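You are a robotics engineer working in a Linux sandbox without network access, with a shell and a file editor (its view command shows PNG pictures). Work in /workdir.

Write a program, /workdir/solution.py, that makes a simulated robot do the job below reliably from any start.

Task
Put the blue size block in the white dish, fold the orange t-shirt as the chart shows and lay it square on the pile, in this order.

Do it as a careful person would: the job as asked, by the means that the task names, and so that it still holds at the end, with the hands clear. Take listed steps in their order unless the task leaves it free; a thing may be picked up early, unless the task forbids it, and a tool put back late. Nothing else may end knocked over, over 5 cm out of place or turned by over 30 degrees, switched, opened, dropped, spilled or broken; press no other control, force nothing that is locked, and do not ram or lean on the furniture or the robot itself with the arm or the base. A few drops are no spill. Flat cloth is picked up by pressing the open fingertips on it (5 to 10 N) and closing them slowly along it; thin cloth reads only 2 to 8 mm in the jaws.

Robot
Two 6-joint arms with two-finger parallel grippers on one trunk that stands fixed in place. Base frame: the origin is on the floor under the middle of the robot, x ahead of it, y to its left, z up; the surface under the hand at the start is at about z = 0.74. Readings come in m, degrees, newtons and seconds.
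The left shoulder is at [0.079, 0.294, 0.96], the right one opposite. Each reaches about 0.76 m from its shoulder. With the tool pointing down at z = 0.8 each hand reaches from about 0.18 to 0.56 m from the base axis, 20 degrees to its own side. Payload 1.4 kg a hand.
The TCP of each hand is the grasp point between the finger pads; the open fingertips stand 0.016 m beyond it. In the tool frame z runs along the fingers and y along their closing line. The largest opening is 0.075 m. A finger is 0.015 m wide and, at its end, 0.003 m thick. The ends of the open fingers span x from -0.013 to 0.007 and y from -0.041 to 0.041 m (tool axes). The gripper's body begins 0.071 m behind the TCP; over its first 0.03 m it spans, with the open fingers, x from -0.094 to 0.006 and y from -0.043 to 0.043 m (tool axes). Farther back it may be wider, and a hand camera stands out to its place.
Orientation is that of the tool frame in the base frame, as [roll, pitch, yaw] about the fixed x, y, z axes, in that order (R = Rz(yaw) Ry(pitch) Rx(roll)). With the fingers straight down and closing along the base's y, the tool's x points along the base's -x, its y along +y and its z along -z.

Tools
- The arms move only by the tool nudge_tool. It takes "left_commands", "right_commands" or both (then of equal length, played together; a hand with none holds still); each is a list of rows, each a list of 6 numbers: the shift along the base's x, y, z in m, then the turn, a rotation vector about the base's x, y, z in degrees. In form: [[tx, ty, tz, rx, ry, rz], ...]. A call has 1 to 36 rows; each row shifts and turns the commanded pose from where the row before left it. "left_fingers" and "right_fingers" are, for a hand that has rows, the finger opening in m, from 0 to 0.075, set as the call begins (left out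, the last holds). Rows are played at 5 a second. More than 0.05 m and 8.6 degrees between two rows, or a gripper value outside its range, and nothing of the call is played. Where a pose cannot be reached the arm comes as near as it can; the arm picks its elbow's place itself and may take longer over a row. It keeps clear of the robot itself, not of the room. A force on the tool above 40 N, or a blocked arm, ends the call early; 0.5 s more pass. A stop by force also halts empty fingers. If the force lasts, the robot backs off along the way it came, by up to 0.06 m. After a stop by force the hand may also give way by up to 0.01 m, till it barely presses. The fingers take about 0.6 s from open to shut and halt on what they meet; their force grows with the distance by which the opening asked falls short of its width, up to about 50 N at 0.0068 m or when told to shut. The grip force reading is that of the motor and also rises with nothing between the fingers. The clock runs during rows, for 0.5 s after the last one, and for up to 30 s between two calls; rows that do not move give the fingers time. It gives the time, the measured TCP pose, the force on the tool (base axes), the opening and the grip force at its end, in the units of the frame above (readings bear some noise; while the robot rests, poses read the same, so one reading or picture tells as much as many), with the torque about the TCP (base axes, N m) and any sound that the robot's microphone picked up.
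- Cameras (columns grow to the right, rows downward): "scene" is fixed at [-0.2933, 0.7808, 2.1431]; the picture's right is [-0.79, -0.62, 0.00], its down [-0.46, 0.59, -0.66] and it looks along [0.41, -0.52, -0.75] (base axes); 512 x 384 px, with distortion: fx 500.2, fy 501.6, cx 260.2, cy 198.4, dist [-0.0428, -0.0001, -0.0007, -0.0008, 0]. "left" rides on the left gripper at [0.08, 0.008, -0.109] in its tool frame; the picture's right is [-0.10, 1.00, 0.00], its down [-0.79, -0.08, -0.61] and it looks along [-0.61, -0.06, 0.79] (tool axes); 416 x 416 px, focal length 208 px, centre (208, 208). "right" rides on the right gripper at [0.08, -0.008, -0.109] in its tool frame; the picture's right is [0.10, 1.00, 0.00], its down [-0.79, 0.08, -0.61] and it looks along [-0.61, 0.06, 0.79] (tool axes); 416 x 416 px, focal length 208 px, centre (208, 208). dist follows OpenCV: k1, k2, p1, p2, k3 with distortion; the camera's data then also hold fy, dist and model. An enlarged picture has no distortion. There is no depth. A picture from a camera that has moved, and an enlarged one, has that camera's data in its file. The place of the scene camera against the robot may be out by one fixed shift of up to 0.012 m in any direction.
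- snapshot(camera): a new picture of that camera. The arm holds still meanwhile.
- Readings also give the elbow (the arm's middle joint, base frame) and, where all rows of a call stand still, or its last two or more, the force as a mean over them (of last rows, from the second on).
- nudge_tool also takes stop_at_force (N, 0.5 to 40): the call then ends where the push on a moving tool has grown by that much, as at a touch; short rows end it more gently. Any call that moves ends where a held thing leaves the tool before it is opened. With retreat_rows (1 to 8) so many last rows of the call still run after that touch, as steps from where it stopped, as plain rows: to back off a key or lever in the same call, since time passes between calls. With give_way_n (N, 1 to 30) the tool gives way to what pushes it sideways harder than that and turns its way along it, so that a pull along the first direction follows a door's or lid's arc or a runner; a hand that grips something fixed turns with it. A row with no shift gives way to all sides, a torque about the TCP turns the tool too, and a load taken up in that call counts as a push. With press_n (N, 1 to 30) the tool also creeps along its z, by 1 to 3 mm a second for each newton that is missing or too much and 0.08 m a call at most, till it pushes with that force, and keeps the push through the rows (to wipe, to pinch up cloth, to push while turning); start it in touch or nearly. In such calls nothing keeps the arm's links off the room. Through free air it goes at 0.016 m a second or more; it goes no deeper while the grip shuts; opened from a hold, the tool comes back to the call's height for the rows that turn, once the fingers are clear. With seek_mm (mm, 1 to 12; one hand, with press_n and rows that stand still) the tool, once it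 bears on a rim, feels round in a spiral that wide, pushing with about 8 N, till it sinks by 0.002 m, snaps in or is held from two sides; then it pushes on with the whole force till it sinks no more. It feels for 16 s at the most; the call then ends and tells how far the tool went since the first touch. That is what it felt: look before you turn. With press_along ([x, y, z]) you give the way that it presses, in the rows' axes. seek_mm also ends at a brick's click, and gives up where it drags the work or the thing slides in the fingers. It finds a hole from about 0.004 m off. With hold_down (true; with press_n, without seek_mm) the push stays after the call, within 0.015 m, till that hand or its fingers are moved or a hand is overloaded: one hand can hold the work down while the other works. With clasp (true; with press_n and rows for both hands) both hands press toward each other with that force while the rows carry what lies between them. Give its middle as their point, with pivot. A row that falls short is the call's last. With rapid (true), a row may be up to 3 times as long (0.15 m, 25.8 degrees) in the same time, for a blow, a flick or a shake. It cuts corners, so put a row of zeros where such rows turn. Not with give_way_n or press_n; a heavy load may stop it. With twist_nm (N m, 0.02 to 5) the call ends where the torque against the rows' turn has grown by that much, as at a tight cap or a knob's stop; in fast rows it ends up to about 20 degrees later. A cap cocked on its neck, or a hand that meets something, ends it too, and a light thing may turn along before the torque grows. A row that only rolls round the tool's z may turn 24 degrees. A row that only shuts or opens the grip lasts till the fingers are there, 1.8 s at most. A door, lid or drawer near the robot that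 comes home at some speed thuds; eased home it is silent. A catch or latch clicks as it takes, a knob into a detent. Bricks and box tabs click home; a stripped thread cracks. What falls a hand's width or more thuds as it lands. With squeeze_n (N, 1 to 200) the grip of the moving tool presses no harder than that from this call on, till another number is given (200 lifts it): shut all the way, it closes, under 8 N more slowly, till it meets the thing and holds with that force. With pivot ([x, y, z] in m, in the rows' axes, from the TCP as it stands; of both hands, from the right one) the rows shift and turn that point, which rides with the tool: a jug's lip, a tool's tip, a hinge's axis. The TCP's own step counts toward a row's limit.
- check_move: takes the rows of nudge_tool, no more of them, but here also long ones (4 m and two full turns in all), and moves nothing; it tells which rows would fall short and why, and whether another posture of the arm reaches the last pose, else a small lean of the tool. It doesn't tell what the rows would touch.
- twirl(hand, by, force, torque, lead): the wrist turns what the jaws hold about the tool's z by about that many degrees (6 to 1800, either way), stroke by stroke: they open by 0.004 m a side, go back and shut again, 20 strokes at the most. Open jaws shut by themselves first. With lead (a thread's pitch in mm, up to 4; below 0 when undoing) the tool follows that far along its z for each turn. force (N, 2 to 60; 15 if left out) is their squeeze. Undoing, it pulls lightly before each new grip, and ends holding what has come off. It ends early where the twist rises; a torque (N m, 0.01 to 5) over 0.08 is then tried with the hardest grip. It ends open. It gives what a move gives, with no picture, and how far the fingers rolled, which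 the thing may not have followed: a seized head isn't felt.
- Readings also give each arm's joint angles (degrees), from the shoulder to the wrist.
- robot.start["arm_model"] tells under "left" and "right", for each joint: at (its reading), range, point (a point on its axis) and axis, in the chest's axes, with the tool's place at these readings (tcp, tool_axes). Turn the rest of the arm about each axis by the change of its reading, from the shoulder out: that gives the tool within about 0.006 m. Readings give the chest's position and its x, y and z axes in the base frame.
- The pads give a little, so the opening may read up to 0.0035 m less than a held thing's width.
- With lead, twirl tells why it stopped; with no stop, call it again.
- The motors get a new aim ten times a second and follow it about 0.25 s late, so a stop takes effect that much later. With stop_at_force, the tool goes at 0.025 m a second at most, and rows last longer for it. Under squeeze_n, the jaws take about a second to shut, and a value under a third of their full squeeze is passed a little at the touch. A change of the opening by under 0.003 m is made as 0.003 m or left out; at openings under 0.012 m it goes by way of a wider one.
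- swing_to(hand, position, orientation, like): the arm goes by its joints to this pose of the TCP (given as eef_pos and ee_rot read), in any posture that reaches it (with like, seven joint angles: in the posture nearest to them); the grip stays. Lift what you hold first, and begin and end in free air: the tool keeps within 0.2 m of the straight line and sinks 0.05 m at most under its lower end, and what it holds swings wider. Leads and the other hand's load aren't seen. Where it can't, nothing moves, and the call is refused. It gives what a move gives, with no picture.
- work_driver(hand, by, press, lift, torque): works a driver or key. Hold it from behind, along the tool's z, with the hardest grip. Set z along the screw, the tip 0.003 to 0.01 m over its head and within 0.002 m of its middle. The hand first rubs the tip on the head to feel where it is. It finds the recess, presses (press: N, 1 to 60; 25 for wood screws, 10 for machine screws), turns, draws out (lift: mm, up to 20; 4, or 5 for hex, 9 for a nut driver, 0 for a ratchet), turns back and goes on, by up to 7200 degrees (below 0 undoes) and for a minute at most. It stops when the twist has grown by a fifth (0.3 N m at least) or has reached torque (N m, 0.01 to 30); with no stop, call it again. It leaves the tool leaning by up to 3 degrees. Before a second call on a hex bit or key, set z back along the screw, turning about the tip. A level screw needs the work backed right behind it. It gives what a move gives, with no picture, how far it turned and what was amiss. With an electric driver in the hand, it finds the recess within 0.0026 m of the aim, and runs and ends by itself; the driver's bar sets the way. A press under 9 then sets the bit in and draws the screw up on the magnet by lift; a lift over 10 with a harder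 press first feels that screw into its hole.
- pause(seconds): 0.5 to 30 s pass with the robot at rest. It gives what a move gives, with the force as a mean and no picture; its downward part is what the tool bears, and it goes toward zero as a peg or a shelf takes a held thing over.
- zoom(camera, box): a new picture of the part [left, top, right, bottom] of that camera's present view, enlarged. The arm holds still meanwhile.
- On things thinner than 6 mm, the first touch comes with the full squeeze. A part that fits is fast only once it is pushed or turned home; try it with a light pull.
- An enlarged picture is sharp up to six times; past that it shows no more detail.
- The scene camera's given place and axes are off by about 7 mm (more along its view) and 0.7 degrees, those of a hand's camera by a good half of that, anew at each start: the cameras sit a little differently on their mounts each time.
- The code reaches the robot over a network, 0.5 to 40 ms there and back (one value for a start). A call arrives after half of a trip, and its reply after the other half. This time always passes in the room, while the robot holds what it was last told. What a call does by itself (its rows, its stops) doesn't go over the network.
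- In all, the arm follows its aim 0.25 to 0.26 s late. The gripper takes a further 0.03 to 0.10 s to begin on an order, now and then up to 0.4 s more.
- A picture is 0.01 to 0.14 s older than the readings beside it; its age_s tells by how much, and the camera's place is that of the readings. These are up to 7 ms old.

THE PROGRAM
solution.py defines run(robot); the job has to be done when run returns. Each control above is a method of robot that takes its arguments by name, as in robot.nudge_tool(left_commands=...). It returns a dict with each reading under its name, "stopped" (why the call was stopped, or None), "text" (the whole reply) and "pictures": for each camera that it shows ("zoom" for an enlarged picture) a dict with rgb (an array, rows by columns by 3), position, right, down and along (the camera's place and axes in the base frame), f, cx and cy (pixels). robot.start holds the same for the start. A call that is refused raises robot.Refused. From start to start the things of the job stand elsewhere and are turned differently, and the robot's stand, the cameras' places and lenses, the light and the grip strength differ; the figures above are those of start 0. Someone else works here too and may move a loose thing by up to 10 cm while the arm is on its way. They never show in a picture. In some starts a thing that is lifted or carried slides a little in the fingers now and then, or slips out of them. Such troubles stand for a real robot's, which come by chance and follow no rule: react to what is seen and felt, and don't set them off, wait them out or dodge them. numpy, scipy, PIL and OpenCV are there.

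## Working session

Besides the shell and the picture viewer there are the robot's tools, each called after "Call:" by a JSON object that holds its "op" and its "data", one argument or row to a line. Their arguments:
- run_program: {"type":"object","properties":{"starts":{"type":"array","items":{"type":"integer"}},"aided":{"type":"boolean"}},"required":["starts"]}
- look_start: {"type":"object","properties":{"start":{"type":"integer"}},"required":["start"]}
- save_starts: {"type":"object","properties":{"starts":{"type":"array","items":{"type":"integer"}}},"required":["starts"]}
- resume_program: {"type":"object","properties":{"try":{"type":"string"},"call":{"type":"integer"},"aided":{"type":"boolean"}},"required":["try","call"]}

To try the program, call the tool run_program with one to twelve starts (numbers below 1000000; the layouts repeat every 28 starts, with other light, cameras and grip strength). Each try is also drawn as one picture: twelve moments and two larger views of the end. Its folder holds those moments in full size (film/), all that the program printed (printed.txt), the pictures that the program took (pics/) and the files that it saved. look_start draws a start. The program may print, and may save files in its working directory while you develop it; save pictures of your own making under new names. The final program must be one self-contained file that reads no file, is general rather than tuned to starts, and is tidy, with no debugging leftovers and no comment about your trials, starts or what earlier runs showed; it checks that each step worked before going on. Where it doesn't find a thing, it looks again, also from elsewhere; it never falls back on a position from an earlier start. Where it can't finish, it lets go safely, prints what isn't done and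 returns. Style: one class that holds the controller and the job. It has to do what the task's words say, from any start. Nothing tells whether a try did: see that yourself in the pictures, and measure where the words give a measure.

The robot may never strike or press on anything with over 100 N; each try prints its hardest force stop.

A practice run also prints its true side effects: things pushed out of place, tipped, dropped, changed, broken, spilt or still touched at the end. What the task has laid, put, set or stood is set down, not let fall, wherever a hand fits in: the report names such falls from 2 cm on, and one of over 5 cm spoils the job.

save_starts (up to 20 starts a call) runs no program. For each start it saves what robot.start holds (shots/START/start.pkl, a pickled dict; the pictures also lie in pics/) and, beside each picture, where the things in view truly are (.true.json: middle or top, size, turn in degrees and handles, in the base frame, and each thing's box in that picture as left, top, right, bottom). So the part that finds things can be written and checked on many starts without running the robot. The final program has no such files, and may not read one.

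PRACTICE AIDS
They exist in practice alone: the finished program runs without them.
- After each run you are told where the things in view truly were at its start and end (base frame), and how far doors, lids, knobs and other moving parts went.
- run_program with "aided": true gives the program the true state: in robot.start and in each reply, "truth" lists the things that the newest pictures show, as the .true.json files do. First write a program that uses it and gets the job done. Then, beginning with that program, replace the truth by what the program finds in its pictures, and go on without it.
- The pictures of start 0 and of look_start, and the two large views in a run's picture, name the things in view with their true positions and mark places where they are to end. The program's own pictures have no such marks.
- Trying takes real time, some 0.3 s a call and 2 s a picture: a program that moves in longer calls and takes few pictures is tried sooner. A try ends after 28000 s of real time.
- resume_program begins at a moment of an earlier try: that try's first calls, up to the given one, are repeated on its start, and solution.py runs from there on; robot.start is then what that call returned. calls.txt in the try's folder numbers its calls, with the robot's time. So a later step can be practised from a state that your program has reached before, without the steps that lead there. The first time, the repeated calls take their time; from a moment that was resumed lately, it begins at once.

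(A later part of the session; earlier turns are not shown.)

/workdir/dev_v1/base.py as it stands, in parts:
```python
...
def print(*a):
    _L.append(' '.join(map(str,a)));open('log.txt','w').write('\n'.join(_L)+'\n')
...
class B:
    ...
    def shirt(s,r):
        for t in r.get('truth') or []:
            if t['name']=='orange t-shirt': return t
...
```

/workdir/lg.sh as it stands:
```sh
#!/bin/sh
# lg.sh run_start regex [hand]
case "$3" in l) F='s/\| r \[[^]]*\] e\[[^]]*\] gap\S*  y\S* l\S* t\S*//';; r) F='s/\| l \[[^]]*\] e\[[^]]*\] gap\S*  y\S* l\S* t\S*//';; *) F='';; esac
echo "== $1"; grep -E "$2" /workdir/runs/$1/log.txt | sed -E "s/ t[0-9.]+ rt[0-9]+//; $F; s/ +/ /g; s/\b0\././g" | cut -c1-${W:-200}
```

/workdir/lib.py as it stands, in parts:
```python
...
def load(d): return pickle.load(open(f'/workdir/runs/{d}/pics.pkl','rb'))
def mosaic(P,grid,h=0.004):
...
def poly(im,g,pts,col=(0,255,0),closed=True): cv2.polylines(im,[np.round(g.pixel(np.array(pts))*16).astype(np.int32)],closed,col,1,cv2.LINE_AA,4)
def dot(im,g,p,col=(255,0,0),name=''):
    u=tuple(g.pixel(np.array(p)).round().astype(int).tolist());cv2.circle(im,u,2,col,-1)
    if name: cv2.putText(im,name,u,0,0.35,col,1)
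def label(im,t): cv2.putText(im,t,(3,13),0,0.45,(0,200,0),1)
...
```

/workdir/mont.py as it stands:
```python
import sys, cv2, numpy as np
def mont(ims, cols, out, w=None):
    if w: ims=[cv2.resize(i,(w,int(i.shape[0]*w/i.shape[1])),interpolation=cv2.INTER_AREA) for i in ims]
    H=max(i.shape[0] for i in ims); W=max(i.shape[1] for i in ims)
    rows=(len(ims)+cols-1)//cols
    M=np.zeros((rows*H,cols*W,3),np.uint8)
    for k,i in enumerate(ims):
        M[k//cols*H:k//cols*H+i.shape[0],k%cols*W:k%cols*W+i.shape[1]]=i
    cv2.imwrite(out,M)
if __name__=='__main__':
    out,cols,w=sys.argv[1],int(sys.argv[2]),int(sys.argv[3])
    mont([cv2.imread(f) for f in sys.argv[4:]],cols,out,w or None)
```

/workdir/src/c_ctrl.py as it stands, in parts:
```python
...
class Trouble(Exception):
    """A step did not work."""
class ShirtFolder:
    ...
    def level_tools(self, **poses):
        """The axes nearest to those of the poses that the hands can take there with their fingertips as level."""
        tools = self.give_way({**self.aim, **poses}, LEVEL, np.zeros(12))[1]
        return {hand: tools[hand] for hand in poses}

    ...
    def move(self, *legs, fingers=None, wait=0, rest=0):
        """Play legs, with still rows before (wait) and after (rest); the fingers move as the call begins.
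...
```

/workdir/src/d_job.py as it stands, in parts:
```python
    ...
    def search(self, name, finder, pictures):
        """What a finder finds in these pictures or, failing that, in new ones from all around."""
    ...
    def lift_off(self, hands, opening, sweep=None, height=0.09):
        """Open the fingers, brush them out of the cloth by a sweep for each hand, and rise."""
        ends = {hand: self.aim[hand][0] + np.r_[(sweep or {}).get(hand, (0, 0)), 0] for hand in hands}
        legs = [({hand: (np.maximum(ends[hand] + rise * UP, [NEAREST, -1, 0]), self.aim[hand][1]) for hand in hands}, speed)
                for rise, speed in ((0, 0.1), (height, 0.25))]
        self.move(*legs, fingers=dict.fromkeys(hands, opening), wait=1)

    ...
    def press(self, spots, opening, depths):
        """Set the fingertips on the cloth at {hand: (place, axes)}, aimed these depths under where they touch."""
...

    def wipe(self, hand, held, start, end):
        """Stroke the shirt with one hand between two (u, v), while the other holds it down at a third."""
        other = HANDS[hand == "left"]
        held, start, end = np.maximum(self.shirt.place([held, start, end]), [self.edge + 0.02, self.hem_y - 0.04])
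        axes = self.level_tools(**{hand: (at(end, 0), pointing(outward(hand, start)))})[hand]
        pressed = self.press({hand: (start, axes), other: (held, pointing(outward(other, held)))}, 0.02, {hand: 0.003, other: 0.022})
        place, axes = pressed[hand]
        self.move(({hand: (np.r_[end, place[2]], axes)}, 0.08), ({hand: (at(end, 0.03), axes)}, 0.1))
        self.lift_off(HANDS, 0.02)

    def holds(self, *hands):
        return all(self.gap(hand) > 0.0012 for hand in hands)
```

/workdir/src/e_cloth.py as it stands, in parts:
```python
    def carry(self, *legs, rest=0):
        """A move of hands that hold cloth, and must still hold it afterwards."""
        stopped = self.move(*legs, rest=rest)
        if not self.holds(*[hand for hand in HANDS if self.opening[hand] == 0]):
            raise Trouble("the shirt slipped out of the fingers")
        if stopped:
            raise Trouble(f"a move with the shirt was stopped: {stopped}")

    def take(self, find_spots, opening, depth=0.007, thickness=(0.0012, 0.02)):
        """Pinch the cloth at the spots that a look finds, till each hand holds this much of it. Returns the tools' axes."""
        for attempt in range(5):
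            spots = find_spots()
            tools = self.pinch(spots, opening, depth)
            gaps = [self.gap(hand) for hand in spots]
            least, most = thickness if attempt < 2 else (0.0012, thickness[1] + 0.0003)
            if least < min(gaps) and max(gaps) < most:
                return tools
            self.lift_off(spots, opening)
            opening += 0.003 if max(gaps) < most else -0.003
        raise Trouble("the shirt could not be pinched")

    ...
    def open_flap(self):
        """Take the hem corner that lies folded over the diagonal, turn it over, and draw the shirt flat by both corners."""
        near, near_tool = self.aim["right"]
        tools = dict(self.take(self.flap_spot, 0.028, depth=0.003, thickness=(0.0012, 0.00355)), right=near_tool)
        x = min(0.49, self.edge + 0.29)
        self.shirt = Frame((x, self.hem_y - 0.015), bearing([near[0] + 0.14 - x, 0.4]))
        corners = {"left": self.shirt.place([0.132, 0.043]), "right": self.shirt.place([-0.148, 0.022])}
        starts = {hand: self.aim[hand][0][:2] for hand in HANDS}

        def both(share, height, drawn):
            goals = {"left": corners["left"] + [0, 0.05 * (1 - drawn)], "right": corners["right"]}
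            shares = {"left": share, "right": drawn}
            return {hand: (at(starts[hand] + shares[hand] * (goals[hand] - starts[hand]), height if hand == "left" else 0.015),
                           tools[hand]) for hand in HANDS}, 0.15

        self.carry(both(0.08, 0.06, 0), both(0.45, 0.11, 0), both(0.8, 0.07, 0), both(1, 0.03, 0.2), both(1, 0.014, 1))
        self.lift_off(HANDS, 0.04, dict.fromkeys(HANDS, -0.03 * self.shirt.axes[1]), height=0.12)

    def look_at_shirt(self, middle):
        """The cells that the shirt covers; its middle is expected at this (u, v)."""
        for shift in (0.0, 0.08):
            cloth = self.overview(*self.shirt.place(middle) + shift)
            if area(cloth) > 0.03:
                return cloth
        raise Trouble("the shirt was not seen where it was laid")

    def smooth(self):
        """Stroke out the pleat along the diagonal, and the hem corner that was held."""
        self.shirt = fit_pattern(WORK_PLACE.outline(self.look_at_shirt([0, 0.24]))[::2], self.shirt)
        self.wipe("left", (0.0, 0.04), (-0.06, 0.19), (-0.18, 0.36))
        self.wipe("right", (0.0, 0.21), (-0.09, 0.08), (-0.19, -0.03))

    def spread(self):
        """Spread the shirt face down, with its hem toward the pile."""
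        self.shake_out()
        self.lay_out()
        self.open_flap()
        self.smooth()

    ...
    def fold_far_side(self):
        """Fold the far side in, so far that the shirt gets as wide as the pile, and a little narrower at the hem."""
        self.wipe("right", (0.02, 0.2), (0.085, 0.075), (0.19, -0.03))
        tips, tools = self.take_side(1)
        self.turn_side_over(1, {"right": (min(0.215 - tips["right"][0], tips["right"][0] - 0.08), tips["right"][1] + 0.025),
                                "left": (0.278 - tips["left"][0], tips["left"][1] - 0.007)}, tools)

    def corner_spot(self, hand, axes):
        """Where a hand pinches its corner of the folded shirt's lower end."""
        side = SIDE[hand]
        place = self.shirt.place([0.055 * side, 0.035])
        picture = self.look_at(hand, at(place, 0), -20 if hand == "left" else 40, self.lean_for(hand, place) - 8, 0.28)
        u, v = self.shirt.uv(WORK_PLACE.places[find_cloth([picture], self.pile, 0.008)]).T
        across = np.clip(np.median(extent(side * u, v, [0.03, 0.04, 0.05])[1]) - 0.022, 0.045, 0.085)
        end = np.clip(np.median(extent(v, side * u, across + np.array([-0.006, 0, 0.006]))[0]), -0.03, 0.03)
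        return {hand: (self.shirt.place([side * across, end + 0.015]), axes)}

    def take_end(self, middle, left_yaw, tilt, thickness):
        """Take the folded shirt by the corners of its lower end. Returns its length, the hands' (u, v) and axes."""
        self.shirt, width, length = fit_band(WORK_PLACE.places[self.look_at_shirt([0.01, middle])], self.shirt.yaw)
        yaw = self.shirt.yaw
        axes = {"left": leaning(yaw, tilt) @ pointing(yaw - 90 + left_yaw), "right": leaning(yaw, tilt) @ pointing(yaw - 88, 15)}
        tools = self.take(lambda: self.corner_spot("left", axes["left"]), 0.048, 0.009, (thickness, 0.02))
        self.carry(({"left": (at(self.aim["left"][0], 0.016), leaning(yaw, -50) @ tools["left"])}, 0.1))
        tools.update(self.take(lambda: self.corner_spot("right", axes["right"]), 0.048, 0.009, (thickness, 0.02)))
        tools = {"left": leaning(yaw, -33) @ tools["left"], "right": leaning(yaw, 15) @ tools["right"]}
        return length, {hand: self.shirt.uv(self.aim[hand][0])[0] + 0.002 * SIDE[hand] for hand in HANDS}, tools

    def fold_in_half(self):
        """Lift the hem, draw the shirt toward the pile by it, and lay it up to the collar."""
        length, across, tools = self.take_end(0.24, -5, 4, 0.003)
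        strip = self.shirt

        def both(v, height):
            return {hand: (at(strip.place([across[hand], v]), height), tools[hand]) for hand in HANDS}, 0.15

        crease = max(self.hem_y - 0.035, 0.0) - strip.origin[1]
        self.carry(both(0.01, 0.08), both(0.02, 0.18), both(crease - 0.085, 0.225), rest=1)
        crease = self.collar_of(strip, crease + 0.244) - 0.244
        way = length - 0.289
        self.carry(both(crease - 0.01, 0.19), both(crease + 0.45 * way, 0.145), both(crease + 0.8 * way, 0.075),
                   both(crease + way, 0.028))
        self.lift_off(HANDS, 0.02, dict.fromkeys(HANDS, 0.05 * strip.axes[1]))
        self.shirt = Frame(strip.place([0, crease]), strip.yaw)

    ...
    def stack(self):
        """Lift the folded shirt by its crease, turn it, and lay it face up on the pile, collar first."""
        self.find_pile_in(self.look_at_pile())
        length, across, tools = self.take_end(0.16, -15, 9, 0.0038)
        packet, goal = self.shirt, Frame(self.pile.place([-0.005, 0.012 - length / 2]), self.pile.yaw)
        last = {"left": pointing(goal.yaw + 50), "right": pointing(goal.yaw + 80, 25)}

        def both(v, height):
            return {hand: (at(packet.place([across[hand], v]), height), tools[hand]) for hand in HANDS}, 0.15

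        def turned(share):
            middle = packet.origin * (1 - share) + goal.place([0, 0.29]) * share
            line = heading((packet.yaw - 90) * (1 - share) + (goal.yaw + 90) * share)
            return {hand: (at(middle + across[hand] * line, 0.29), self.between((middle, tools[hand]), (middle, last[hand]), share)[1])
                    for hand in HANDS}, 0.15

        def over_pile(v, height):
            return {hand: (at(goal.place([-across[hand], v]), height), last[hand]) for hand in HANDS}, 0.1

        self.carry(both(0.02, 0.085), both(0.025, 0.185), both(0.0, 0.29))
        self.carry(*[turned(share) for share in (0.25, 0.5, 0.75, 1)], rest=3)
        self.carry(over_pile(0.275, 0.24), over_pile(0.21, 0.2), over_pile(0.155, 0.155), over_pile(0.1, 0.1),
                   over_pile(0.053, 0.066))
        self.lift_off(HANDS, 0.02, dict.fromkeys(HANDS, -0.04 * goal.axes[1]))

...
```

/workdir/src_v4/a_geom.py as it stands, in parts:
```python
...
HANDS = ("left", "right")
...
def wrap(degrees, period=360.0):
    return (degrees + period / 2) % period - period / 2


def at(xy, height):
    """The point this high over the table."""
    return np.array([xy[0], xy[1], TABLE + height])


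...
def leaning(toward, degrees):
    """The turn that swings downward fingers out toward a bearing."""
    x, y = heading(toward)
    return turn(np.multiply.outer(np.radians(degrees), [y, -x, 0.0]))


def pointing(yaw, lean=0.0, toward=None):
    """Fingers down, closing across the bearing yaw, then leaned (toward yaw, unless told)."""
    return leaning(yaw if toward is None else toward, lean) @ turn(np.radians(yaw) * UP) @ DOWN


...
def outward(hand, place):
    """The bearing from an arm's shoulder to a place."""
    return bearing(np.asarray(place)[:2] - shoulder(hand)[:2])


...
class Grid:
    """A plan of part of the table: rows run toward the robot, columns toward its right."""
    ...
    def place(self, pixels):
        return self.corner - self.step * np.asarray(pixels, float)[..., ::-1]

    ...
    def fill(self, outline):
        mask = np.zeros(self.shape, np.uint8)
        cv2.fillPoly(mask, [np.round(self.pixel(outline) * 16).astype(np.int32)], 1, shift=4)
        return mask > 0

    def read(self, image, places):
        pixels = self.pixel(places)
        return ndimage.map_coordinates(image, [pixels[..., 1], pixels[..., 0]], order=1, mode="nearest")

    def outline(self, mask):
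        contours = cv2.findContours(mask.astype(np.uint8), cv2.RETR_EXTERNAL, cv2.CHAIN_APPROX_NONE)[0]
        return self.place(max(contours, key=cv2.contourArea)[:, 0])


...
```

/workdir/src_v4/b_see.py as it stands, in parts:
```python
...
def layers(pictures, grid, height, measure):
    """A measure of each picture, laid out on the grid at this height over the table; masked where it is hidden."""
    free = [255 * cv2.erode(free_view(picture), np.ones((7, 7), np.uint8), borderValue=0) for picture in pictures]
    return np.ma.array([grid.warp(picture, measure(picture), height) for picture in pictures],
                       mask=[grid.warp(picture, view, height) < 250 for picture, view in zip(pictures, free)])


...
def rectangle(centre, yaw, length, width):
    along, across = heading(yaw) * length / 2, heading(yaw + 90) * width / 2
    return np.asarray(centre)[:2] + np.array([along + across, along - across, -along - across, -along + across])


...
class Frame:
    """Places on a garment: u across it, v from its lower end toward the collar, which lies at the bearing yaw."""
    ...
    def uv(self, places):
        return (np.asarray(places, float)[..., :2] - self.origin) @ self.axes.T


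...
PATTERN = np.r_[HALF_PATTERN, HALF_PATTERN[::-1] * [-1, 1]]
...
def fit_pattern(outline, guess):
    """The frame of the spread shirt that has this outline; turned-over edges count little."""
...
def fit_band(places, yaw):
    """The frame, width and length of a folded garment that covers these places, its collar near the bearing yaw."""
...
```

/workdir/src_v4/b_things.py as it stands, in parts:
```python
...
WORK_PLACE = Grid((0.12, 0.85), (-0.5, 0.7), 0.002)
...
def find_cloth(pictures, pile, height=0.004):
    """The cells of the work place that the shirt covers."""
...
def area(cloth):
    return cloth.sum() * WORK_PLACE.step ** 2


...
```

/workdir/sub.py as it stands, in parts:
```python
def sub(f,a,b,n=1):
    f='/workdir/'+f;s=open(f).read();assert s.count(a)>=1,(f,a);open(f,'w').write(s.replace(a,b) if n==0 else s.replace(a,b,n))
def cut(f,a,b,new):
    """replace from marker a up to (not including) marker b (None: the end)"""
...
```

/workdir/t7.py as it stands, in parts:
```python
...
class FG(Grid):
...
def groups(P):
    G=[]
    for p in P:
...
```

```bash
cd /workdir && cat > m2.py <<'EOF'
"""m2.py RUN [starts]: final placement by truth: edges beyond the pile's (mm): left,right(u) near,far(v)"""
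from lib import *
import re
mm=lambda a:(np.array(a)*1000).round().astype(int).tolist()
r=sys.argv[1];D=[f'{r}_start{s}' for s in sys.argv[2:]] or sorted([d[5:-1] for d in glob.glob(f'runs/{r}_start*/')],key=lambda d:int(d.split('start')[1]))
for d in D:
    ST=pickle.load(open(f'runs/{d}/states.pkl','rb'));T=ST[max(ST)]['truth'];L=open(f'runs/{d}/log.txt').read().split('\n')
    if not any(' done ' in l for l in L): print(d[4:],'not done');continue
    t,p=T['orange t-shirt'],T['pile'];F=Frame(p['centre'][:2],wrap(p['yaw']+90,180))
    z=[]
    for i,l in enumerate(L):
        if l.startswith('PINCH packet'):
            h=l.split('] ')[1][0];m=re.search(r'\| '+h+r' \[\s*\S+\s+\S+\s+(\S+?)\s*\].*? t(-?\d+)',L[i-2]);z.append(f"{h}{float(m[1])*1000-740:.0f}/{l.split('] ')[1].split()[1]}")
    e=[l for l in L if l.startswith('END')][-1];ln=re.search(r'\] \S+ (\S+)',e)[1]
    c=F.uv(np.array(t['corners']));c=c[np.lexsort((c[:,0]>0,c[:,1]>0))]
    print(d[4:],'mid',mm(F.uv(t['centre'])),'N',mm(F.uv(t['neck'])),'out',*[mm(np.abs(x)-[.1075,.122]) for x in c],'top',mm(t['top_z']),'len',ln,*z)
EOF
python3 m2.py 030; python3 m2.py 029
```

```text
start0 mid [25, 9] N [83, 140] out [-21, -42] [-8, -18] [-69, 44] [1, 14] top 833 len 0.235 l2/2.1 l2/4.0 r9/7.6
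start1 mid [27, -68] N [68, 70] out [-64, 35] [-17, 37] [-1, -75] [-5, -50] top 832 len 0.248 l4/4.2 r11/10.8
start2 mid [-2, 1] N [16, 124] out [1, -29] [-21, -16] [-7, -4] [-18, -6] top 823 len 0.248 l8/6.4 r11/8.1
start3 mid [-14, -6] N [-29, 140] out [-5, -18] [-1, -29] [-23, 29] [-77, 28] top 834 len 0.251 l4/7.2 r7/5.5
start4 mid [28, -12] N [31, 42] out [19, -31] [1, -15] [-23, 61] [-65, 81] top 855 len 0.236 l5/2.8 l6/3.2 l6/3.2 r7/8.4
start7 mid [8, -15] N [-34, 105] out [-32, -10] [-9, -7] [-14, -27] [-28, -16] top 828 len 0.251 l5/5.1 r7/8.5
start8 mid [-2, -4] N [19, 115] out [-8, -13] [-12, -2] [-23, -4] [3, -24] top 816 len 0.25 l7/6.8 r6/6.5
start10 mid [-13, -3] N [-6, 121] out [-12, -2] [-20, -14] [2, -6] [-6, -9] top 821 len 0.25 l5/6.7 r3/6.7
start18 mid [-4, 4] N [-14, 125] out [0, -27] [-19, -24] [-12, 5] [4, -8] top 821 len 0.246 l5/7.0 r9/6.1
start28 mid [18, 18] N [74, 137] out [-16, -22] [-23, -20] [11, -50] [25, 30] top 833 len 0.236 l3/2.2 l3/2.0 l4/5.9 r8/8.1
start32 mid [-9, 18] N [-34, 136] out [-28, -19] [-25, -45] [12, 7] [-71, 35] top 826 len 0.254 l8/6.2 r12/9.0
start46 not done
start0 mid [5, 0] N [53, 117] out [-15, -30] [7, -43] [-4, -9] [3, -5] top 824 len 0.232 l3/5.5 r25/0.0 r9/3.8 r10/4.8
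start1 not done
start2 mid [8, -35] N [27, 101] out [-13, -1] [-5, 18] [5, -31] [3, -37] top 816 len 0.249 l5/6.7 r6/9.0
start3 mid [10, -20] N [40, 103] out [-24, -4] [-9, 8] [-36, -18] [-8, -11] top 819 len 0.244 l3/5.3 r8/7.4
start4 mid [-5, -38] N [-8, 77] out [-35, 20] [-19, 12] [1, -30] [-25, -66] top 831 len 0.253 l5/4.9 r7/6.3
start5 mid [9, -18] N [1, 104] out [-32, 5] [10, -15] [-14, -27] [-14, -23] top 823 len 0.244 l6/6.1 r7/8.2
start6 mid [6, -25] N [8, 122] out [-27, 8] [-18, 17] [-42, 2] [-9, -17] top 819 len 0.263 l5/6.3 r6/7.5
start7 mid [-11, -23] N [-29, 117] out [-27, 21] [-14, -5] [9, -36] [-34, -3] top 823 len 0.259 l4/5.1 r6/7.5
start8 not done
start9 mid [0, -16] N [3, 131] out [-18, 2] [-5, -1] [-10, -7] [-13, 8] top 819 len 0.263 l4/5.7 r6/6.9
start10 mid [7, -23] N [-19, 105] out [-38, 3] [-9, 8] [-31, -7] [-24, -14] top 825 len 0.261 l5/5.0 r3/6.7
start18 mid [3, -17] N [-38, 129] out [-24, -3] [-2, 0] [15, -4] [6, -9] top 830 len 0.25 l3/5.1 r10/8.3
```

```bash
cd /workdir && cat t3.py t9.py && python3 t9.py v/a.png 4 380 030_start2:end:zoom 030_start8:end:zoom 030_start10:end:zoom 030_start18:end:zoom && python3 t3.py v/b.png 0.0009 4 030_start2:done:0.06 030_start8:done:0.06 030_start10:done:0.06 030_start18:done:0.06 && python3 -c "
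import cv2,numpy as np
a,b=cv2.imread('v/a.png'),cv2.imread('v/b.png');b=cv2.resize(b,(a.shape[1],b.shape[0]*a.shape[1]//b.shape[1]),interpolation=cv2.INTER_AREA);cv2.imwrite('v/a.png',np.r_[a,b])"
```

```text
"""t3.py out step cols run:tags[:h] ... top views centred on the shirt"""
from lib import *
out,step,cols=sys.argv[1],float(sys.argv[2]),int(sys.argv[3]);ims=[]
for a in sys.argv[4:]:
    r,tags,*h=a.split(':');h=float(h[0]) if h else 0.005
    for d in sorted(glob.glob(f'runs/{r}' if 'start' in r else f'runs/{r}_*')):
      if not os.path.exists(d+'/pics.pkl'): continue
      A=load(d[5:])
      for tag in tags.split(','):
        P=[p for p in A if p['tag']==tag and p['hand'] in HANDS]
        if not P: continue
        P=[p for p in P if p['call']>P[-1]['call']-8]
        T=P[-1]['truth'];t=T.get('orange t-shirt')
        if h>0.03: c=find_pile(P).origin if 'pile' not in T else T['pile']['centre'];g=Grid((c[0]-.17,c[0]+.17),(c[1]-.16,c[1]+.16),step)
        else:
            m=largest_patch(ndimage.binary_opening((plan_view(P,WORK_PLACE,h)>0.5)&(WORK_PLACE.places[...,1]>-0.02),np.ones((9,9))));c=WORK_PLACE.places[m].mean(0) if m.any() else (0.45,0.2)
            rx,ry={'strip':(.15,.29),'packet':(.15,.18),'one':(.24,.29)}.get(tag,(.3,.3));g=Grid((c[0]-rx,c[0]+rx),(c[1]-ry,c[1]+ry),step)
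        im=mosaic(P,g,h)
        if h>0.03 and 'pile' in T: poly(im,g,rectangle(c,T['pile']['yaw'],0.215,0.244))
        if t:
            for n,q in zip(['H1','H2','S2','S1','N'],t['own_corners']+[t['neck']]): dot(im,g,q,name=n)
        label(im,d[5:]+' '+tag);ims.append(im)
mont(ims,cols,out)
"""t9.py out cols width run:tag:hand ... raw pictures"""
from lib import *
out,cols,w=sys.argv[1],int(sys.argv[2]),int(sys.argv[3]);ims=[]
for a in sys.argv[4:]:
    r,tags,hand,*k=a.split(':')
    for d in sorted(glob.glob(f'runs/{r}' if 'start' in r else f'runs/{r}_*'),key=lambda d:int(d.split('start')[1]) if os.path.isdir(d) else 0):
      if not os.path.exists(d+'/pics.pkl'): continue
      P=[p for p in load(d[5:]) if p['tag'] in tags.split(',') and p['hand']==hand]
      if k and P: P=[P[int(k[0])]]
      for p in P:
        im=np.ascontiguousarray(p['rgb'][...,::-1]);im=cv2.resize(im,(w,w*im.shape[0]//im.shape[1]),interpolation=cv2.INTER_CUBIC);label(im,d[5:]+' '+p['tag']);ims.append(im)
mont(ims,cols,out)
```

View /workdir/v/a.png

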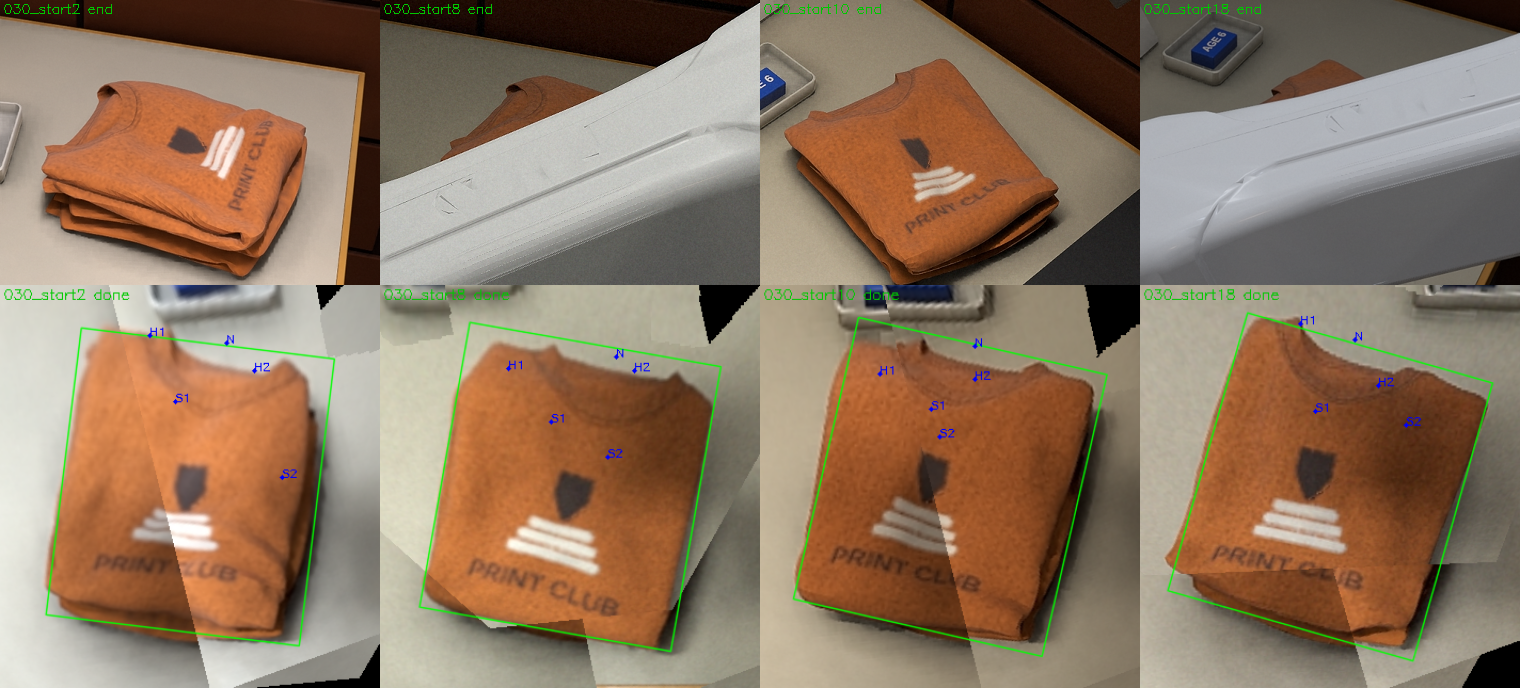

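```bash
cd /workdir && cat m1.py && python3 m1.py 030 2 8 10 18 32 7 3 && python3 m1.py 029 2 3 5 6 7 9 10 && for s in 030_start2 030_start8 030_start10 030_start18 030_start32; do W=150 ./lg.sh $s "PINCH (flat|one)|TIPS|LANDS"; done
```

```text
"""m1.py run starts: edges of one/strip in the frame used for the fold"""
from lib import *
r=sys.argv[1];lv=[0.02,0.08,0.16,0.24,0.32,0.38,0.42]
def groups(P):
    G=[]
    for p in P:
        if G and p['call']-G[-1][-1]['call']<=3 and len(G[-1])<3: G[-1].append(p)
        else: G.append([p])
    return G
mm=lambda a:(np.array(a)*1000).round().astype(int).tolist()
for s in sys.argv[2:]:
    d=f'{r}_start{s}';A=load(d);ST=pickle.load(open(f'runs/{d}/states.pkl','rb'))
    L=[l.strip() for l in open(f'runs/{d}/log.txt') if l.startswith(('TIPS','LANDS'))]
    import re
    num=lambda l:mm([float(x) for x in re.findall(r'-?\d+\.\d*',l)][-4:])
    print('==',s,'near tips',num(L[0]),'lands',num(L[1]),'far tips',num(L[2]),'lands',num(L[3]))
    G=groups([p for p in A if p['tag']=='strip' and p['hand'] in HANDS]);P=G[0];c=min(n for n in ST if n>=P[-1]['call']);st=ST[c]['state']
    F=Frame(*st['shirt'][1:]);pile=Frame(*st['pile'][1:])
    for tag in ('one','strip'):
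        G=groups([p for p in A if p['tag']==tag and p['hand'] in HANDS]);P=G[-1] if tag=='one' else G[0]
        u,v=F.uv(WORK_PLACE.places[find_cloth(P,pile,0.006)]).T;lo,hi=extent(u,v,lv)
        print('  ',tag,mm(lo),mm(hi) if tag=='strip' else '','N',mm(F.uv(P[-1]['truth']['orange t-shirt']['neck'])),'v',mm([v.min(),v.max()]))
== 2 near tips [-166, -5, -198, 339] lands [-22, 9, -46, 331] far tips [166, -6, 232, 387] lands [49, 19, 46, 380]
   one [-85, -90, -96, -102, -98, -93, -88]  N [15, 467] v [-8, 484]
   strip [-79, -86, -92, -96, -92, -89, -84] [99, 104, 108, 108, 106, 102, 100] N [17, 466] v [-10, 480]
== 8 near tips [-165, -5, -233, 372] lands [-23, 9, -11, 364] far tips [166, -6, 235, 389] lands [49, 19, 43, 382]
   one [-91, -95, -100, -104, -103, -103, -98]  N [2, 468] v [-11, 478]
   strip [-79, -85, -90, -96, -99, -99, -94] [93, 99, 102, 104, 101, 97, 94] N [3, 463] v [-17, 475]
== 10 near tips [-182, -3, -254, 352] lands [-13, 11, 10, 344] far tips [164, 1, 230, 395] lands [51, 26, 48, 388]
   one [-83, -89, -99, -108, -110, -113, -108]  N [-2, 464] v [-5, 475]
   strip [-73, -79, -89, -98, -102, -105, -100] [79, 90, 95, 101, 102, 105, 103] N [-1, 456] v [-16, 469]
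== 18 near tips [-172, 5, -208, 376] lands [-16, 19, -36, 368] far tips [165, -3, 233, 374] lands [50, 22, 45, 367]
   one [-75, -79, -94, -106, -115, -118, -119]  N [11, 467] v [-5, 483]
   strip [-74, -77, -94, -104, -115, -116, -115] [97, 101, 102, 101, 100, 100, 96] N [13, 466] v [-12, 481]
== 32 near tips [-164, -4, -245, 358] lands [-24, 10, 1, 350] far tips [163, 3, 232, 387] lands [52, 28, 46, 380]
   one [-69, -67, -72, -72, -76, -81, -76]  N [5, 468] v [-11, 477]
   strip [-57, -57, -64, -66, -70, -77, -72] [101, 110, 112, 110, 104, 101, 98] N [8, 465] v [-14, 477]
== 7 near tips [-154, 55, -205, 335] lands [-34, 64, -39, 327] far tips [148, 46, 255, 339] lands [67, 71, 23, 332]
   one [0, -53, -69, -77, -71, -73, -72]  N [55, 465] v [23, 485]
   strip [43, -57, -71, -81, -71, -73, -70] [47, 111, 121, 101, 97, 94, 92] N [57, 463] v [22, 483]
== 3 near tips [-135, 75, -194, 384] lands [-48, 64, -50, 372] far tips [169, 21, 262, 340] lands [46, 46, 16, 333]
   one [-47, -68, -93, -79, -61, -63, -60]  N [49, 453] v [-3, 464]
   strip [-53, -72, -95, -77, -57, -59, -52] [85, 120, 117, 109, 107, 101, 98] N [52, 450] v [-4, 460]
== 2 near tips [-164, -5, -257, 354] lands [-24, 9, 29, 346] far tips [92, 7, 260, 345] lands [128, 32, 2, 338]
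   one [-112, -109, -103, -94, -81, -71, -60]  N [45, 456] v [-6, 480]
   strip [-73, -79, -83, -82, -75, -69, -60] [132, 132, 117, 106, 102, 99, 97] N [38, 454] v [-13, 475]
== 3 near tips [-156, 0, -256, 350] lands [-32, 14, 28, 342] far tips [158, -1, 235, 385] lands [62, 24, 27, 378]
   one [-50, -75, -86, -92, -90, -91, -89]  N [13, 462] v [-4, 476]
   strip [-46, -71, -80, -84, -84, -85, -87] [105, 108, 106, 104, 98, 92, 90] N [14, 458] v [-15, 469]
== 5 near tips [-158, -1, -259, 344] lands [-30, 13, 31, 336] far tips [161, -3, 237, 380] lands [59, 22, 25, 373]
   one [-58, -69, -91, -99, -101, -102, -91]  N [1, 460] v [-6, 469]
   strip [-48, -62, -83, -91, -93, -94, -81] [89, 96, 98, 100, 97, 95, 91] N [6, 452] v [-20, 464]
== 6 near tips [-151, -4, -257, 344] lands [-37, 10, 29, 336] far tips [152, -4, 241, 376] lands [68, 21, 21, 369]
   one [-75, -88, -95, -96, -95, -92, -87]  N [12, 461] v [-11, 472]
   strip [-69, -84, -89, -90, -89, -88, -83] [93, 95, 98, 96, 89, 83, 81] N [14, 458] v [-15, 469]
== 7 near tips [-153, 4, -256, 353] lands [-35, 18, 28, 345] far tips [162, 39, 223, 399] lands [58, 64, 39, 392]
   one [-28, -47, -73, -89, -99, -105, -104]  N [-10, 455] v [-8, 469]
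   strip [-22, -45, -71, -85, -94, -102, -102] [87, 97, 104, 107, 99, 91, 86] N [-11, 456] v [-5, 472]
== 9 near tips [-157, -7, -259, 348] lands [-31, 7, 31, 340] far tips [134, 3, 231, 388] lands [86, 28, 31, 381]
   one [-78, -86, -94, -96, -96, -97, -95]  N [2, 468] v [-5, 476]
   strip [-67, -80, -90, -94, -94, -93, -91] [107, 112, 110, 106, 98, 93, 87] N [3, 465] v [-9, 474]
== 10 near tips [-167, 14, -260, 359] lands [-21, 28, 32, 351] far tips [84, 14, 261, 348] lands [136, 39, 1, 341]
   one [-96, -92, -90, -84, -74, -65, -59]  N [54, 458] v [-8, 479]
   strip [-44, -52, -62, -68, -68, -68, -66] [135, 133, 117, 105, 94, 88, 84] N [39, 454] v [-19, 467]
== 030_start2
PINCH flat [.044 .007] l 2.9 y-96 l-1 t0 F10 r 3.8 y84 l1 t-1 F3
TIPS flat [.452 .019] 84.5 [-.166 -.005] [-.198 .339]
LANDS [-.022 .009] [-.046 .331]
PINCH one [.054 .007] l 3.5 y7 l27 t-0 F3 r 2.3 y30 l32 t0 F4
TIPS one [ .44 -.008] 91.4 [ .166 -.006] [.232 .387]
LANDS [.049 .019] [.046 .38 ]
== 030_start8
PINCH flat [.044 .007] l 2.8 y-85 l-4 t0 F12 r 2.8 y87 l0 t-1 F6
TIPS flat [.431 .007] 87.2 [-.165 -.005] [-.233 .372]
LANDS [-.023 .009] [-.011 .364]
PINCH one [.054 .007] l 3.4 y7 l33 t-0 F2 r 2.2 y30 l27 t0 F2
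TIPS one [.431 .003] 88.2 [ .166 -.006] [.235 .389]
LANDS [.049 .019] [.043 .382]
== 030_start10
PINCH flat [.044 .007] l 2.9 y-83 l-4 t2 F11 r 3.2 y88 l1 t-1 F3
TIPS flat [ .46 -.013] 88.0 [-.182 -.003] [-.254 .352]
LANDS [-.013 .011] [.01 .344]
PINCH one [.054 .007] l 2.9 y5 l29 t-0 F5 r 2.5 y29 l26 t0 F3
TIPS one [ .428 -.018] 86.8 [.164 .001] [.23 .395]
LANDS [.051 .026] [.048 .388]
== 030_start18
PINCH flat [.044 .007] l 2.9 y-84 l-13 t1 F2 r 3.5 y87 l12 t-1 F5
TIPS flat [.473 .133] 86.5 [-.172 .005] [-.208 .376]
LANDS [-.016 .019] [-.036 .368]
PINCH one [.054 .007] l 3.5 y14 l37 t0 F4 r .0 y53 l37 t-11 F5
PINCH one [.057 .007] l 4.5 y15 l36 t-0 F2 r 1.6 y56 l38 t-14 F2
TIPS one [.426 .105] 86.4 [ .165 -.003] [.233 .374]
LANDS [.05 .022] [.045 .367]
== 030_start32
PINCH flat [.044 .007] l 2.7 y-56 l-34 t-6 F4 r 4.3 y87 l0 t-1 F6
TIPS flat [.424 .004] 87.2 [-.164 -.004] [-.245 .358]
LANDS [-.024 .01 ] [.001 .35 ]
PINCH one [.054 .007] l 5.1 y6 l26 t-0 F2 r 2.0 y30 l29 t0 F2
TIPS one [ .421 -.01 ] 88.7 [.163 .003] [.232 .387]
LANDS [.052 .028] [.046 .38 ]
```

```bash
cd /workdir && cat > t11.py <<'EOF'
"""t11.py out step cols run_start:tag[:k] ... views in the frame of the NEXT move after the look (i.e. fitted frame)"""
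from lib import *
out,step,cols=sys.argv[1],float(sys.argv[2]),int(sys.argv[3]);ims=[]
exec(open('t7.py').read().split('ims=[]')[1].split('for a in')[0])
for a in sys.argv[4:]:
    r,tags,*k=a.split(':');k=int(k[0]) if k else 0
    for d in sorted(glob.glob(f'runs/{r}' if 'start' in r else f'runs/{r}_*'),key=lambda d:int(d.split('start')[1]) if os.path.isdir(d) else 0):
      if not os.path.exists(d+'/pics.pkl'): continue
      A=load(d[5:]);ST=pickle.load(open(d+'/states.pkl','rb'))
      for tag in tags.split(','):
        G=groups([p for p in A if p['tag']==tag and p['hand'] in HANDS])
        if len(G)<=k or not G: continue
        P=G[k];c=min([n for n in ST if n>P[-1]['call']+1] or [max(ST)]);F=Frame(*ST[c]['state']['shirt'][1:])
        u,v={'flat':((-.29,.29),(-.04,.53)),'smooth':((-.29,.29),(-.04,.53)),'pre':((-.15,.29),(-.04,.53)),'one':((-.15,.29),(-.04,.53)),'packet':((-.15,.15),(-.05,.3))}.get(tag,((-.15,.15),(-.04,.53)))
        g=FG(F,u,v,step);im=mosaic(P,g,0.005)
        if tag in('flat','one','smooth','pre'): poly(im,g,F.place(PATTERN),(255,255,0))
        else:
            L=0.245 if tag=='packet' else 0.484
            poly(im,g,F.place([(-.1,0),(.1,0),(.1,L),(-.1,L)]))
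        t=P[-1]['truth'].get('orange t-shirt')
        if t:
            for n,q in zip(['H1','H2','S2','S1','N'],t['own_corners']+[t['neck']]): dot(im,g,q,name=n)
        label(im,d[14:]+' '+tag);ims.append(im)
mont(ims,cols,out)
EOF
python3 t11.py v/a.png 0.0015 4 030_start2:one 030_start18:one 030_start8:one 030_start32:one 029_start3:one 029_start6:one 029_start7:one 029_start9:one
```

```text
(no output)
```

View /workdir/v/a.png

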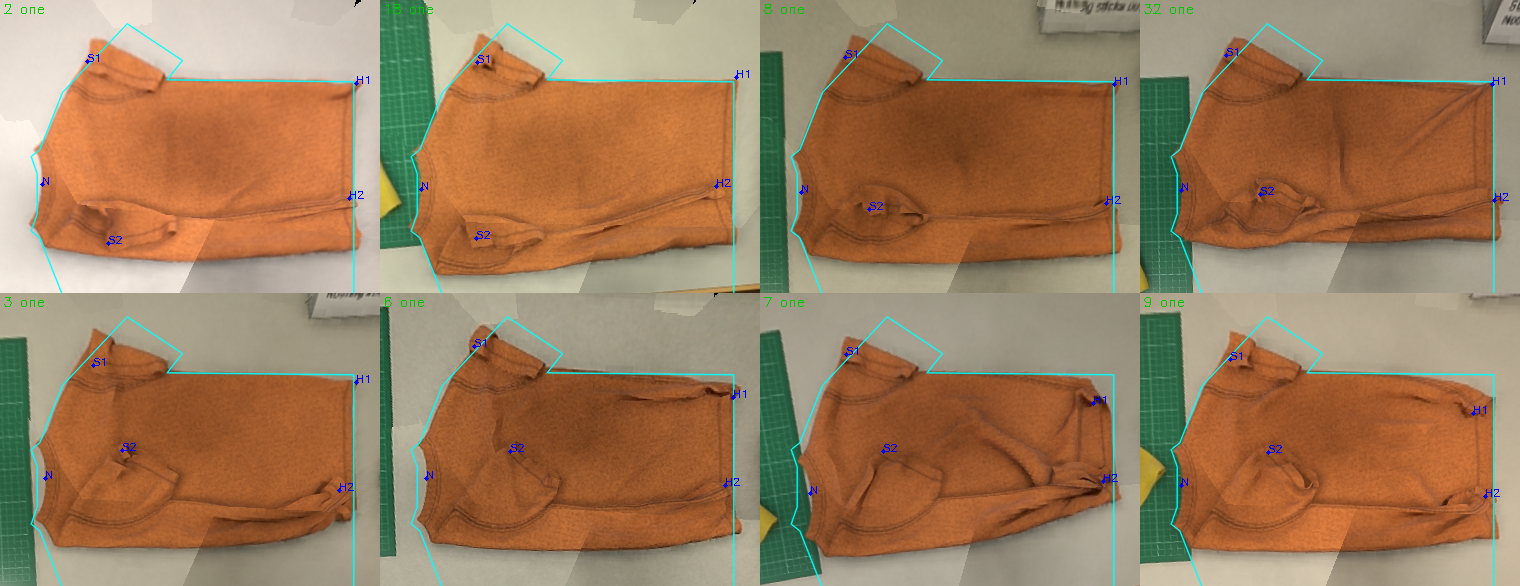

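```bash
cd /workdir && cp -r src src_v5 && cat > ed.py <<'EOF'
from sub import *
f='src/d_job.py'
cut(f,'    def wipe(self','    def holds','''    def wipe(self, held, *strokes):
        """Stroke the shirt with the right hand between pairs of (u, v), while the left holds it down at another."""
        held = self.shirt.place(held)
        anchor = {"left": (held, pointing(outward("left", held)))}
        for stroke in strokes:
            start, end = np.maximum(self.shirt.place(stroke), [self.edge + 0.02, self.hem_y - 0.04])
            axes = self.level_tools(right=(at(end, 0), pointing(outward("right", start), 15)))["right"]
            place, axes = self.press({**anchor, "right": (start, axes)}, 0.02, {"left": 0.022, "right": 0.003})["right"]
            self.move(({"right": (np.r_[end, place[2]], axes)}, 0.08), ({"right": (at(end, 0.04), axes)}, 0.1))
            anchor = {}
        self.lift_off(HANDS, 0.02)

''')
f='src/e_cloth.py'
cut(f,'    def smooth(self','    def spread','''    def smooth(self):
        """Stroke the pleats out toward the hem, till the shirt covers as much as its pattern."""
        for strokes in range(3):
            cloth = self.look_at_shirt([0, 0.24])
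            if area(cloth) < 0.1:
                raise Trouble("the shirt does not lie spread")
            self.shirt = fit_pattern(WORK_PLACE.outline(cloth)[::2], self.shirt)
            if strokes and area(cloth) > 0.16:
                return
            self.wipe((-0.03, 0.27), [(0.0, 0.09), (0.05, -0.03)], [(-0.09, 0.08), (-0.19, -0.03)])

''')
sub(f,'self.wipe("right", (0.02, 0.2), (0.085, 0.075), (0.19, -0.03))','self.wipe((0.01, 0.24), [(0.085, 0.075), (0.19, -0.03)])')
sub(f,'0.028, depth=0.003, thickness=(0.0012, 0.00355)','0.026, depth=0.003, thickness=(0.0012, 0.00315)')
sub(f,'if attempt < 2 else (0.0012, thickness[1] + 0.0003)','if attempt < 3 else (0.0012, thickness[1] + 0.0005)')
sub(f,'for attempt in range(5):\n            spots','for attempt in range(6):\n            spots')
sub(f,'(0.278 - tips','(0.286 - tips')
sub(f,'length - 0.289','length - 0.301')
sub(f,'[-0.005, 0.012 - length / 2]','[0, 0.012 - length / 2]')
sub(f,'def corner_spot(self, hand, axes):','def corner_spot(self, hand, axes, height, inset):')
sub(f,'find_cloth([picture], self.pile, 0.008)','find_cloth([picture], self.pile, height)')
sub(f,'end + 0.015]), axes)}','end + inset]), axes)}')
cut(f,'    def take_end(self','        tools = {"left": leaning(yaw, -33)','''    def take_end(self, middle, left_yaw, tilt, opening, height, thickness):
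        """Take the folded shirt by the corners of its lower end. Returns its length, the hands' (u, v) and axes."""
        self.shirt, width, length = fit_band(WORK_PLACE.places[self.look_at_shirt([0.01, middle])], self.shirt.yaw)
        yaw = self.shirt.yaw

        def take_corner(hand, axes):
            return self.take(lambda: self.corner_spot(hand, leaning(yaw, tilt) @ axes, height, 0.039 - opening / 2),
                             opening, 0.009, (thickness, 0.02))

        tools = take_corner("left", pointing(yaw - 90 + left_yaw))
        self.carry(({"left": (at(self.aim["left"][0], 0.016), leaning(yaw, -50) @ tools["left"])}, 0.1))
        tools.update(take_corner("right", pointing(yaw - 88, 15)))
''')
sub(f,'self.take_end(0.24, -5, 4, 0.003)','self.take_end(0.24, -5, 4, 0.048, 0.008, 0.003)')
sub(f,'self.take_end(0.16, -15, 9, 0.0038)','self.take_end(0.16, -15, 9, 0.056, 0.012, 0.0038)')
EOF
python3 ed.py && cat sub.py && cat > st.py <<'EOF'
"""st.py out run_start:tag ... height map of the packet by plane sweep"""
from lib import *
ims=[]
def heights(P,g,hs):
    def tex(p):
        a=np.log(p['rgb'].astype(np.float32)[...,0]+10);return a
    C=[]
    for h in hs:
        L=layers(P,g,h,tex);ok=~L.mask;a=L.filled(0);a=ndimage.gaussian_filter(a,(0,.6,.6))-ndimage.gaussian_filter(a,(0,2.5,2.5));a=np.tanh(a/0.03)*ndimage.binary_erosion(ok,np.ones((1,11,11)))
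        s=0;w=0;B=lambda x:ndimage.gaussian_filter(x,4.5)
        for i in range(len(P)):
            for j in range(i):
                m=(a[i]!=0)&(a[j]!=0);k=B(m*1.);s=s+k*B(a[i]*a[j])/np.sqrt(B(a[i]**2*m)*B(a[j]**2*m)+1e-6);w=w+k
        C.append(s/(w+0.3))
    C=np.array(C);return hs[C.argmax(0)],C.max(0)
for a in sys.argv[2:]:
    d,tag=a.split(':');P=[p for p in load(d) if p['tag']==tag and p['hand'] in HANDS][-3:];T=P[-1]['truth'];c=T['pile']['centre']
    g=Grid((c[0]-.15,c[0]+.15),(c[1]-.14,c[1]+.14),0.001);H,Q=heights(P,g,np.arange(0.036,0.1,0.002))
    im=cv2.applyColorMap(((H-0.036)/0.064*255).astype(np.uint8),cv2.COLORMAP_TURBO);im[Q<0.3]=0;poly(im,g,rectangle(c,T['pile']['yaw'],0.215,0.244))
    m=g.fill(rectangle(c,T['pile']['yaw'],0.17,0.2))&(Q>0.3);label(im,f"{d[9:]} {(np.percentile(H[m],[10,50,90,98])*1000+740).round().astype(int)}");ims.append(im)
mont(ims,4,sys.argv[1])
EOF
python3 st.py v/a.png 030_start2:done 030_start8:done 030_start10:done 030_start18:done
```

```text
def sub(f,a,b,n=1):
    f='/workdir/'+f;s=open(f).read();assert s.count(a)>=1,(f,a);open(f,'w').write(s.replace(a,b) if n==0 else s.replace(a,b,n))
def cut(f,a,b,new):
    """replace from marker a up to (not including) marker b (None: the end)"""
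    f='/workdir/'+f;s=open(f).read();i=s.index(a);j=len(s) if b is None else s.index(b,i+1);open(f,'w').write(s[:i]+new+s[j:])Traceback (most recent call last):
  File "/workdir/st.py", line 20, in <module>
    m=g.fill(rectangle(c,T['pile']['yaw'],0.17,0.2))&(Q>0.3);label(im,f"{d[9:]} {(np.percentile(H[m],[10,50,90,98])*1000+740).round().astype(int)}");ims.append(im)
                                                                                  ~~~~~~~~~~~~~^^^^^^^^^^^^^^^^^^^^
    return _quantile_unchecked(
        a, q, axis, out, overwrite_input, method, keepdims, weights)
    return _ureduce(a,
                    func=_quantile_ureduce_func,
    ...<5 lines>...
                    overwrite_input=overwrite_input,
                    method=method)
    r = func(a, **kwargs)
    result = _quantile(arr,
                       quantiles=q,
    ...<2 lines>...
                       out=out,
                       weights=wgt)
    slices_having_nans = np.isnan(arr[-1, ...])
                                  ~~~^^^^^^^^^
IndexError: index -1 is out of bounds for axis 0 with size 0
```

View /workdir/v/a.png

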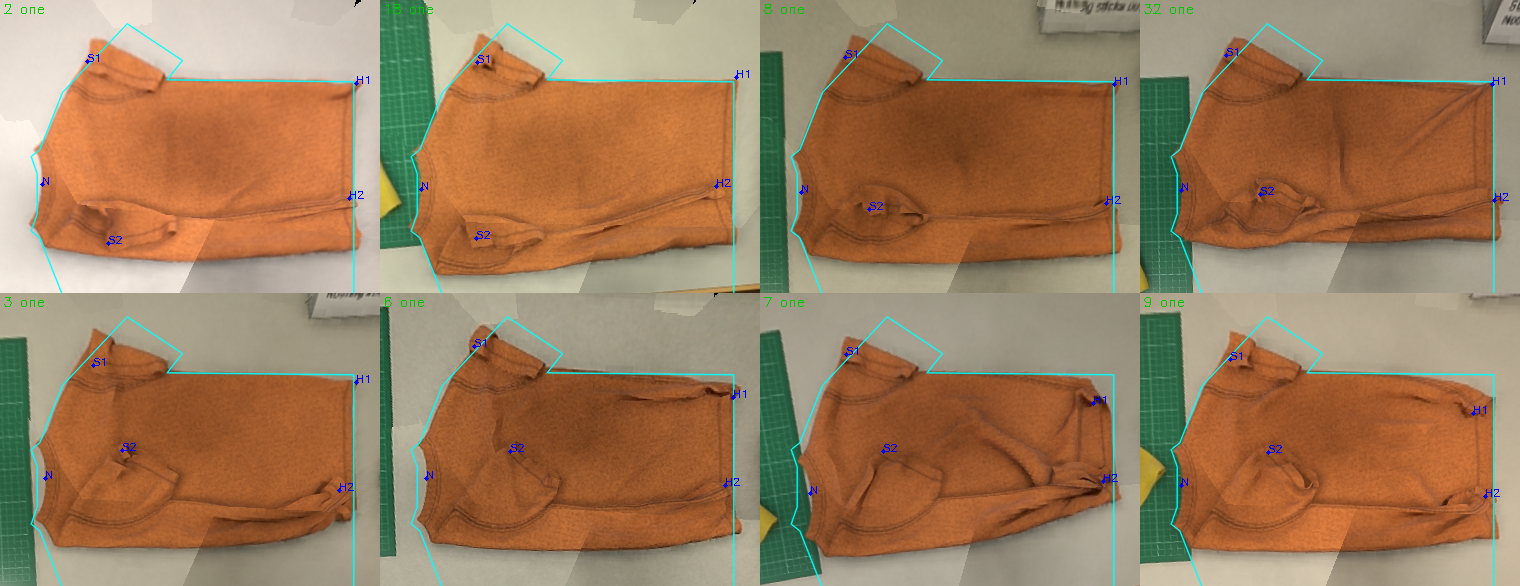

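```bash
cd /workdir && sed -i "s/p\['hand'\] in HANDS\]\[-3:\]/p['hand']=='right'][-3:]/" st.py && python3 st.py v/c.png 030_start2:done 030_start8:done 030_start10:done 030_start18:done 2>&1 | tail -2
```

```text
(no output)
```

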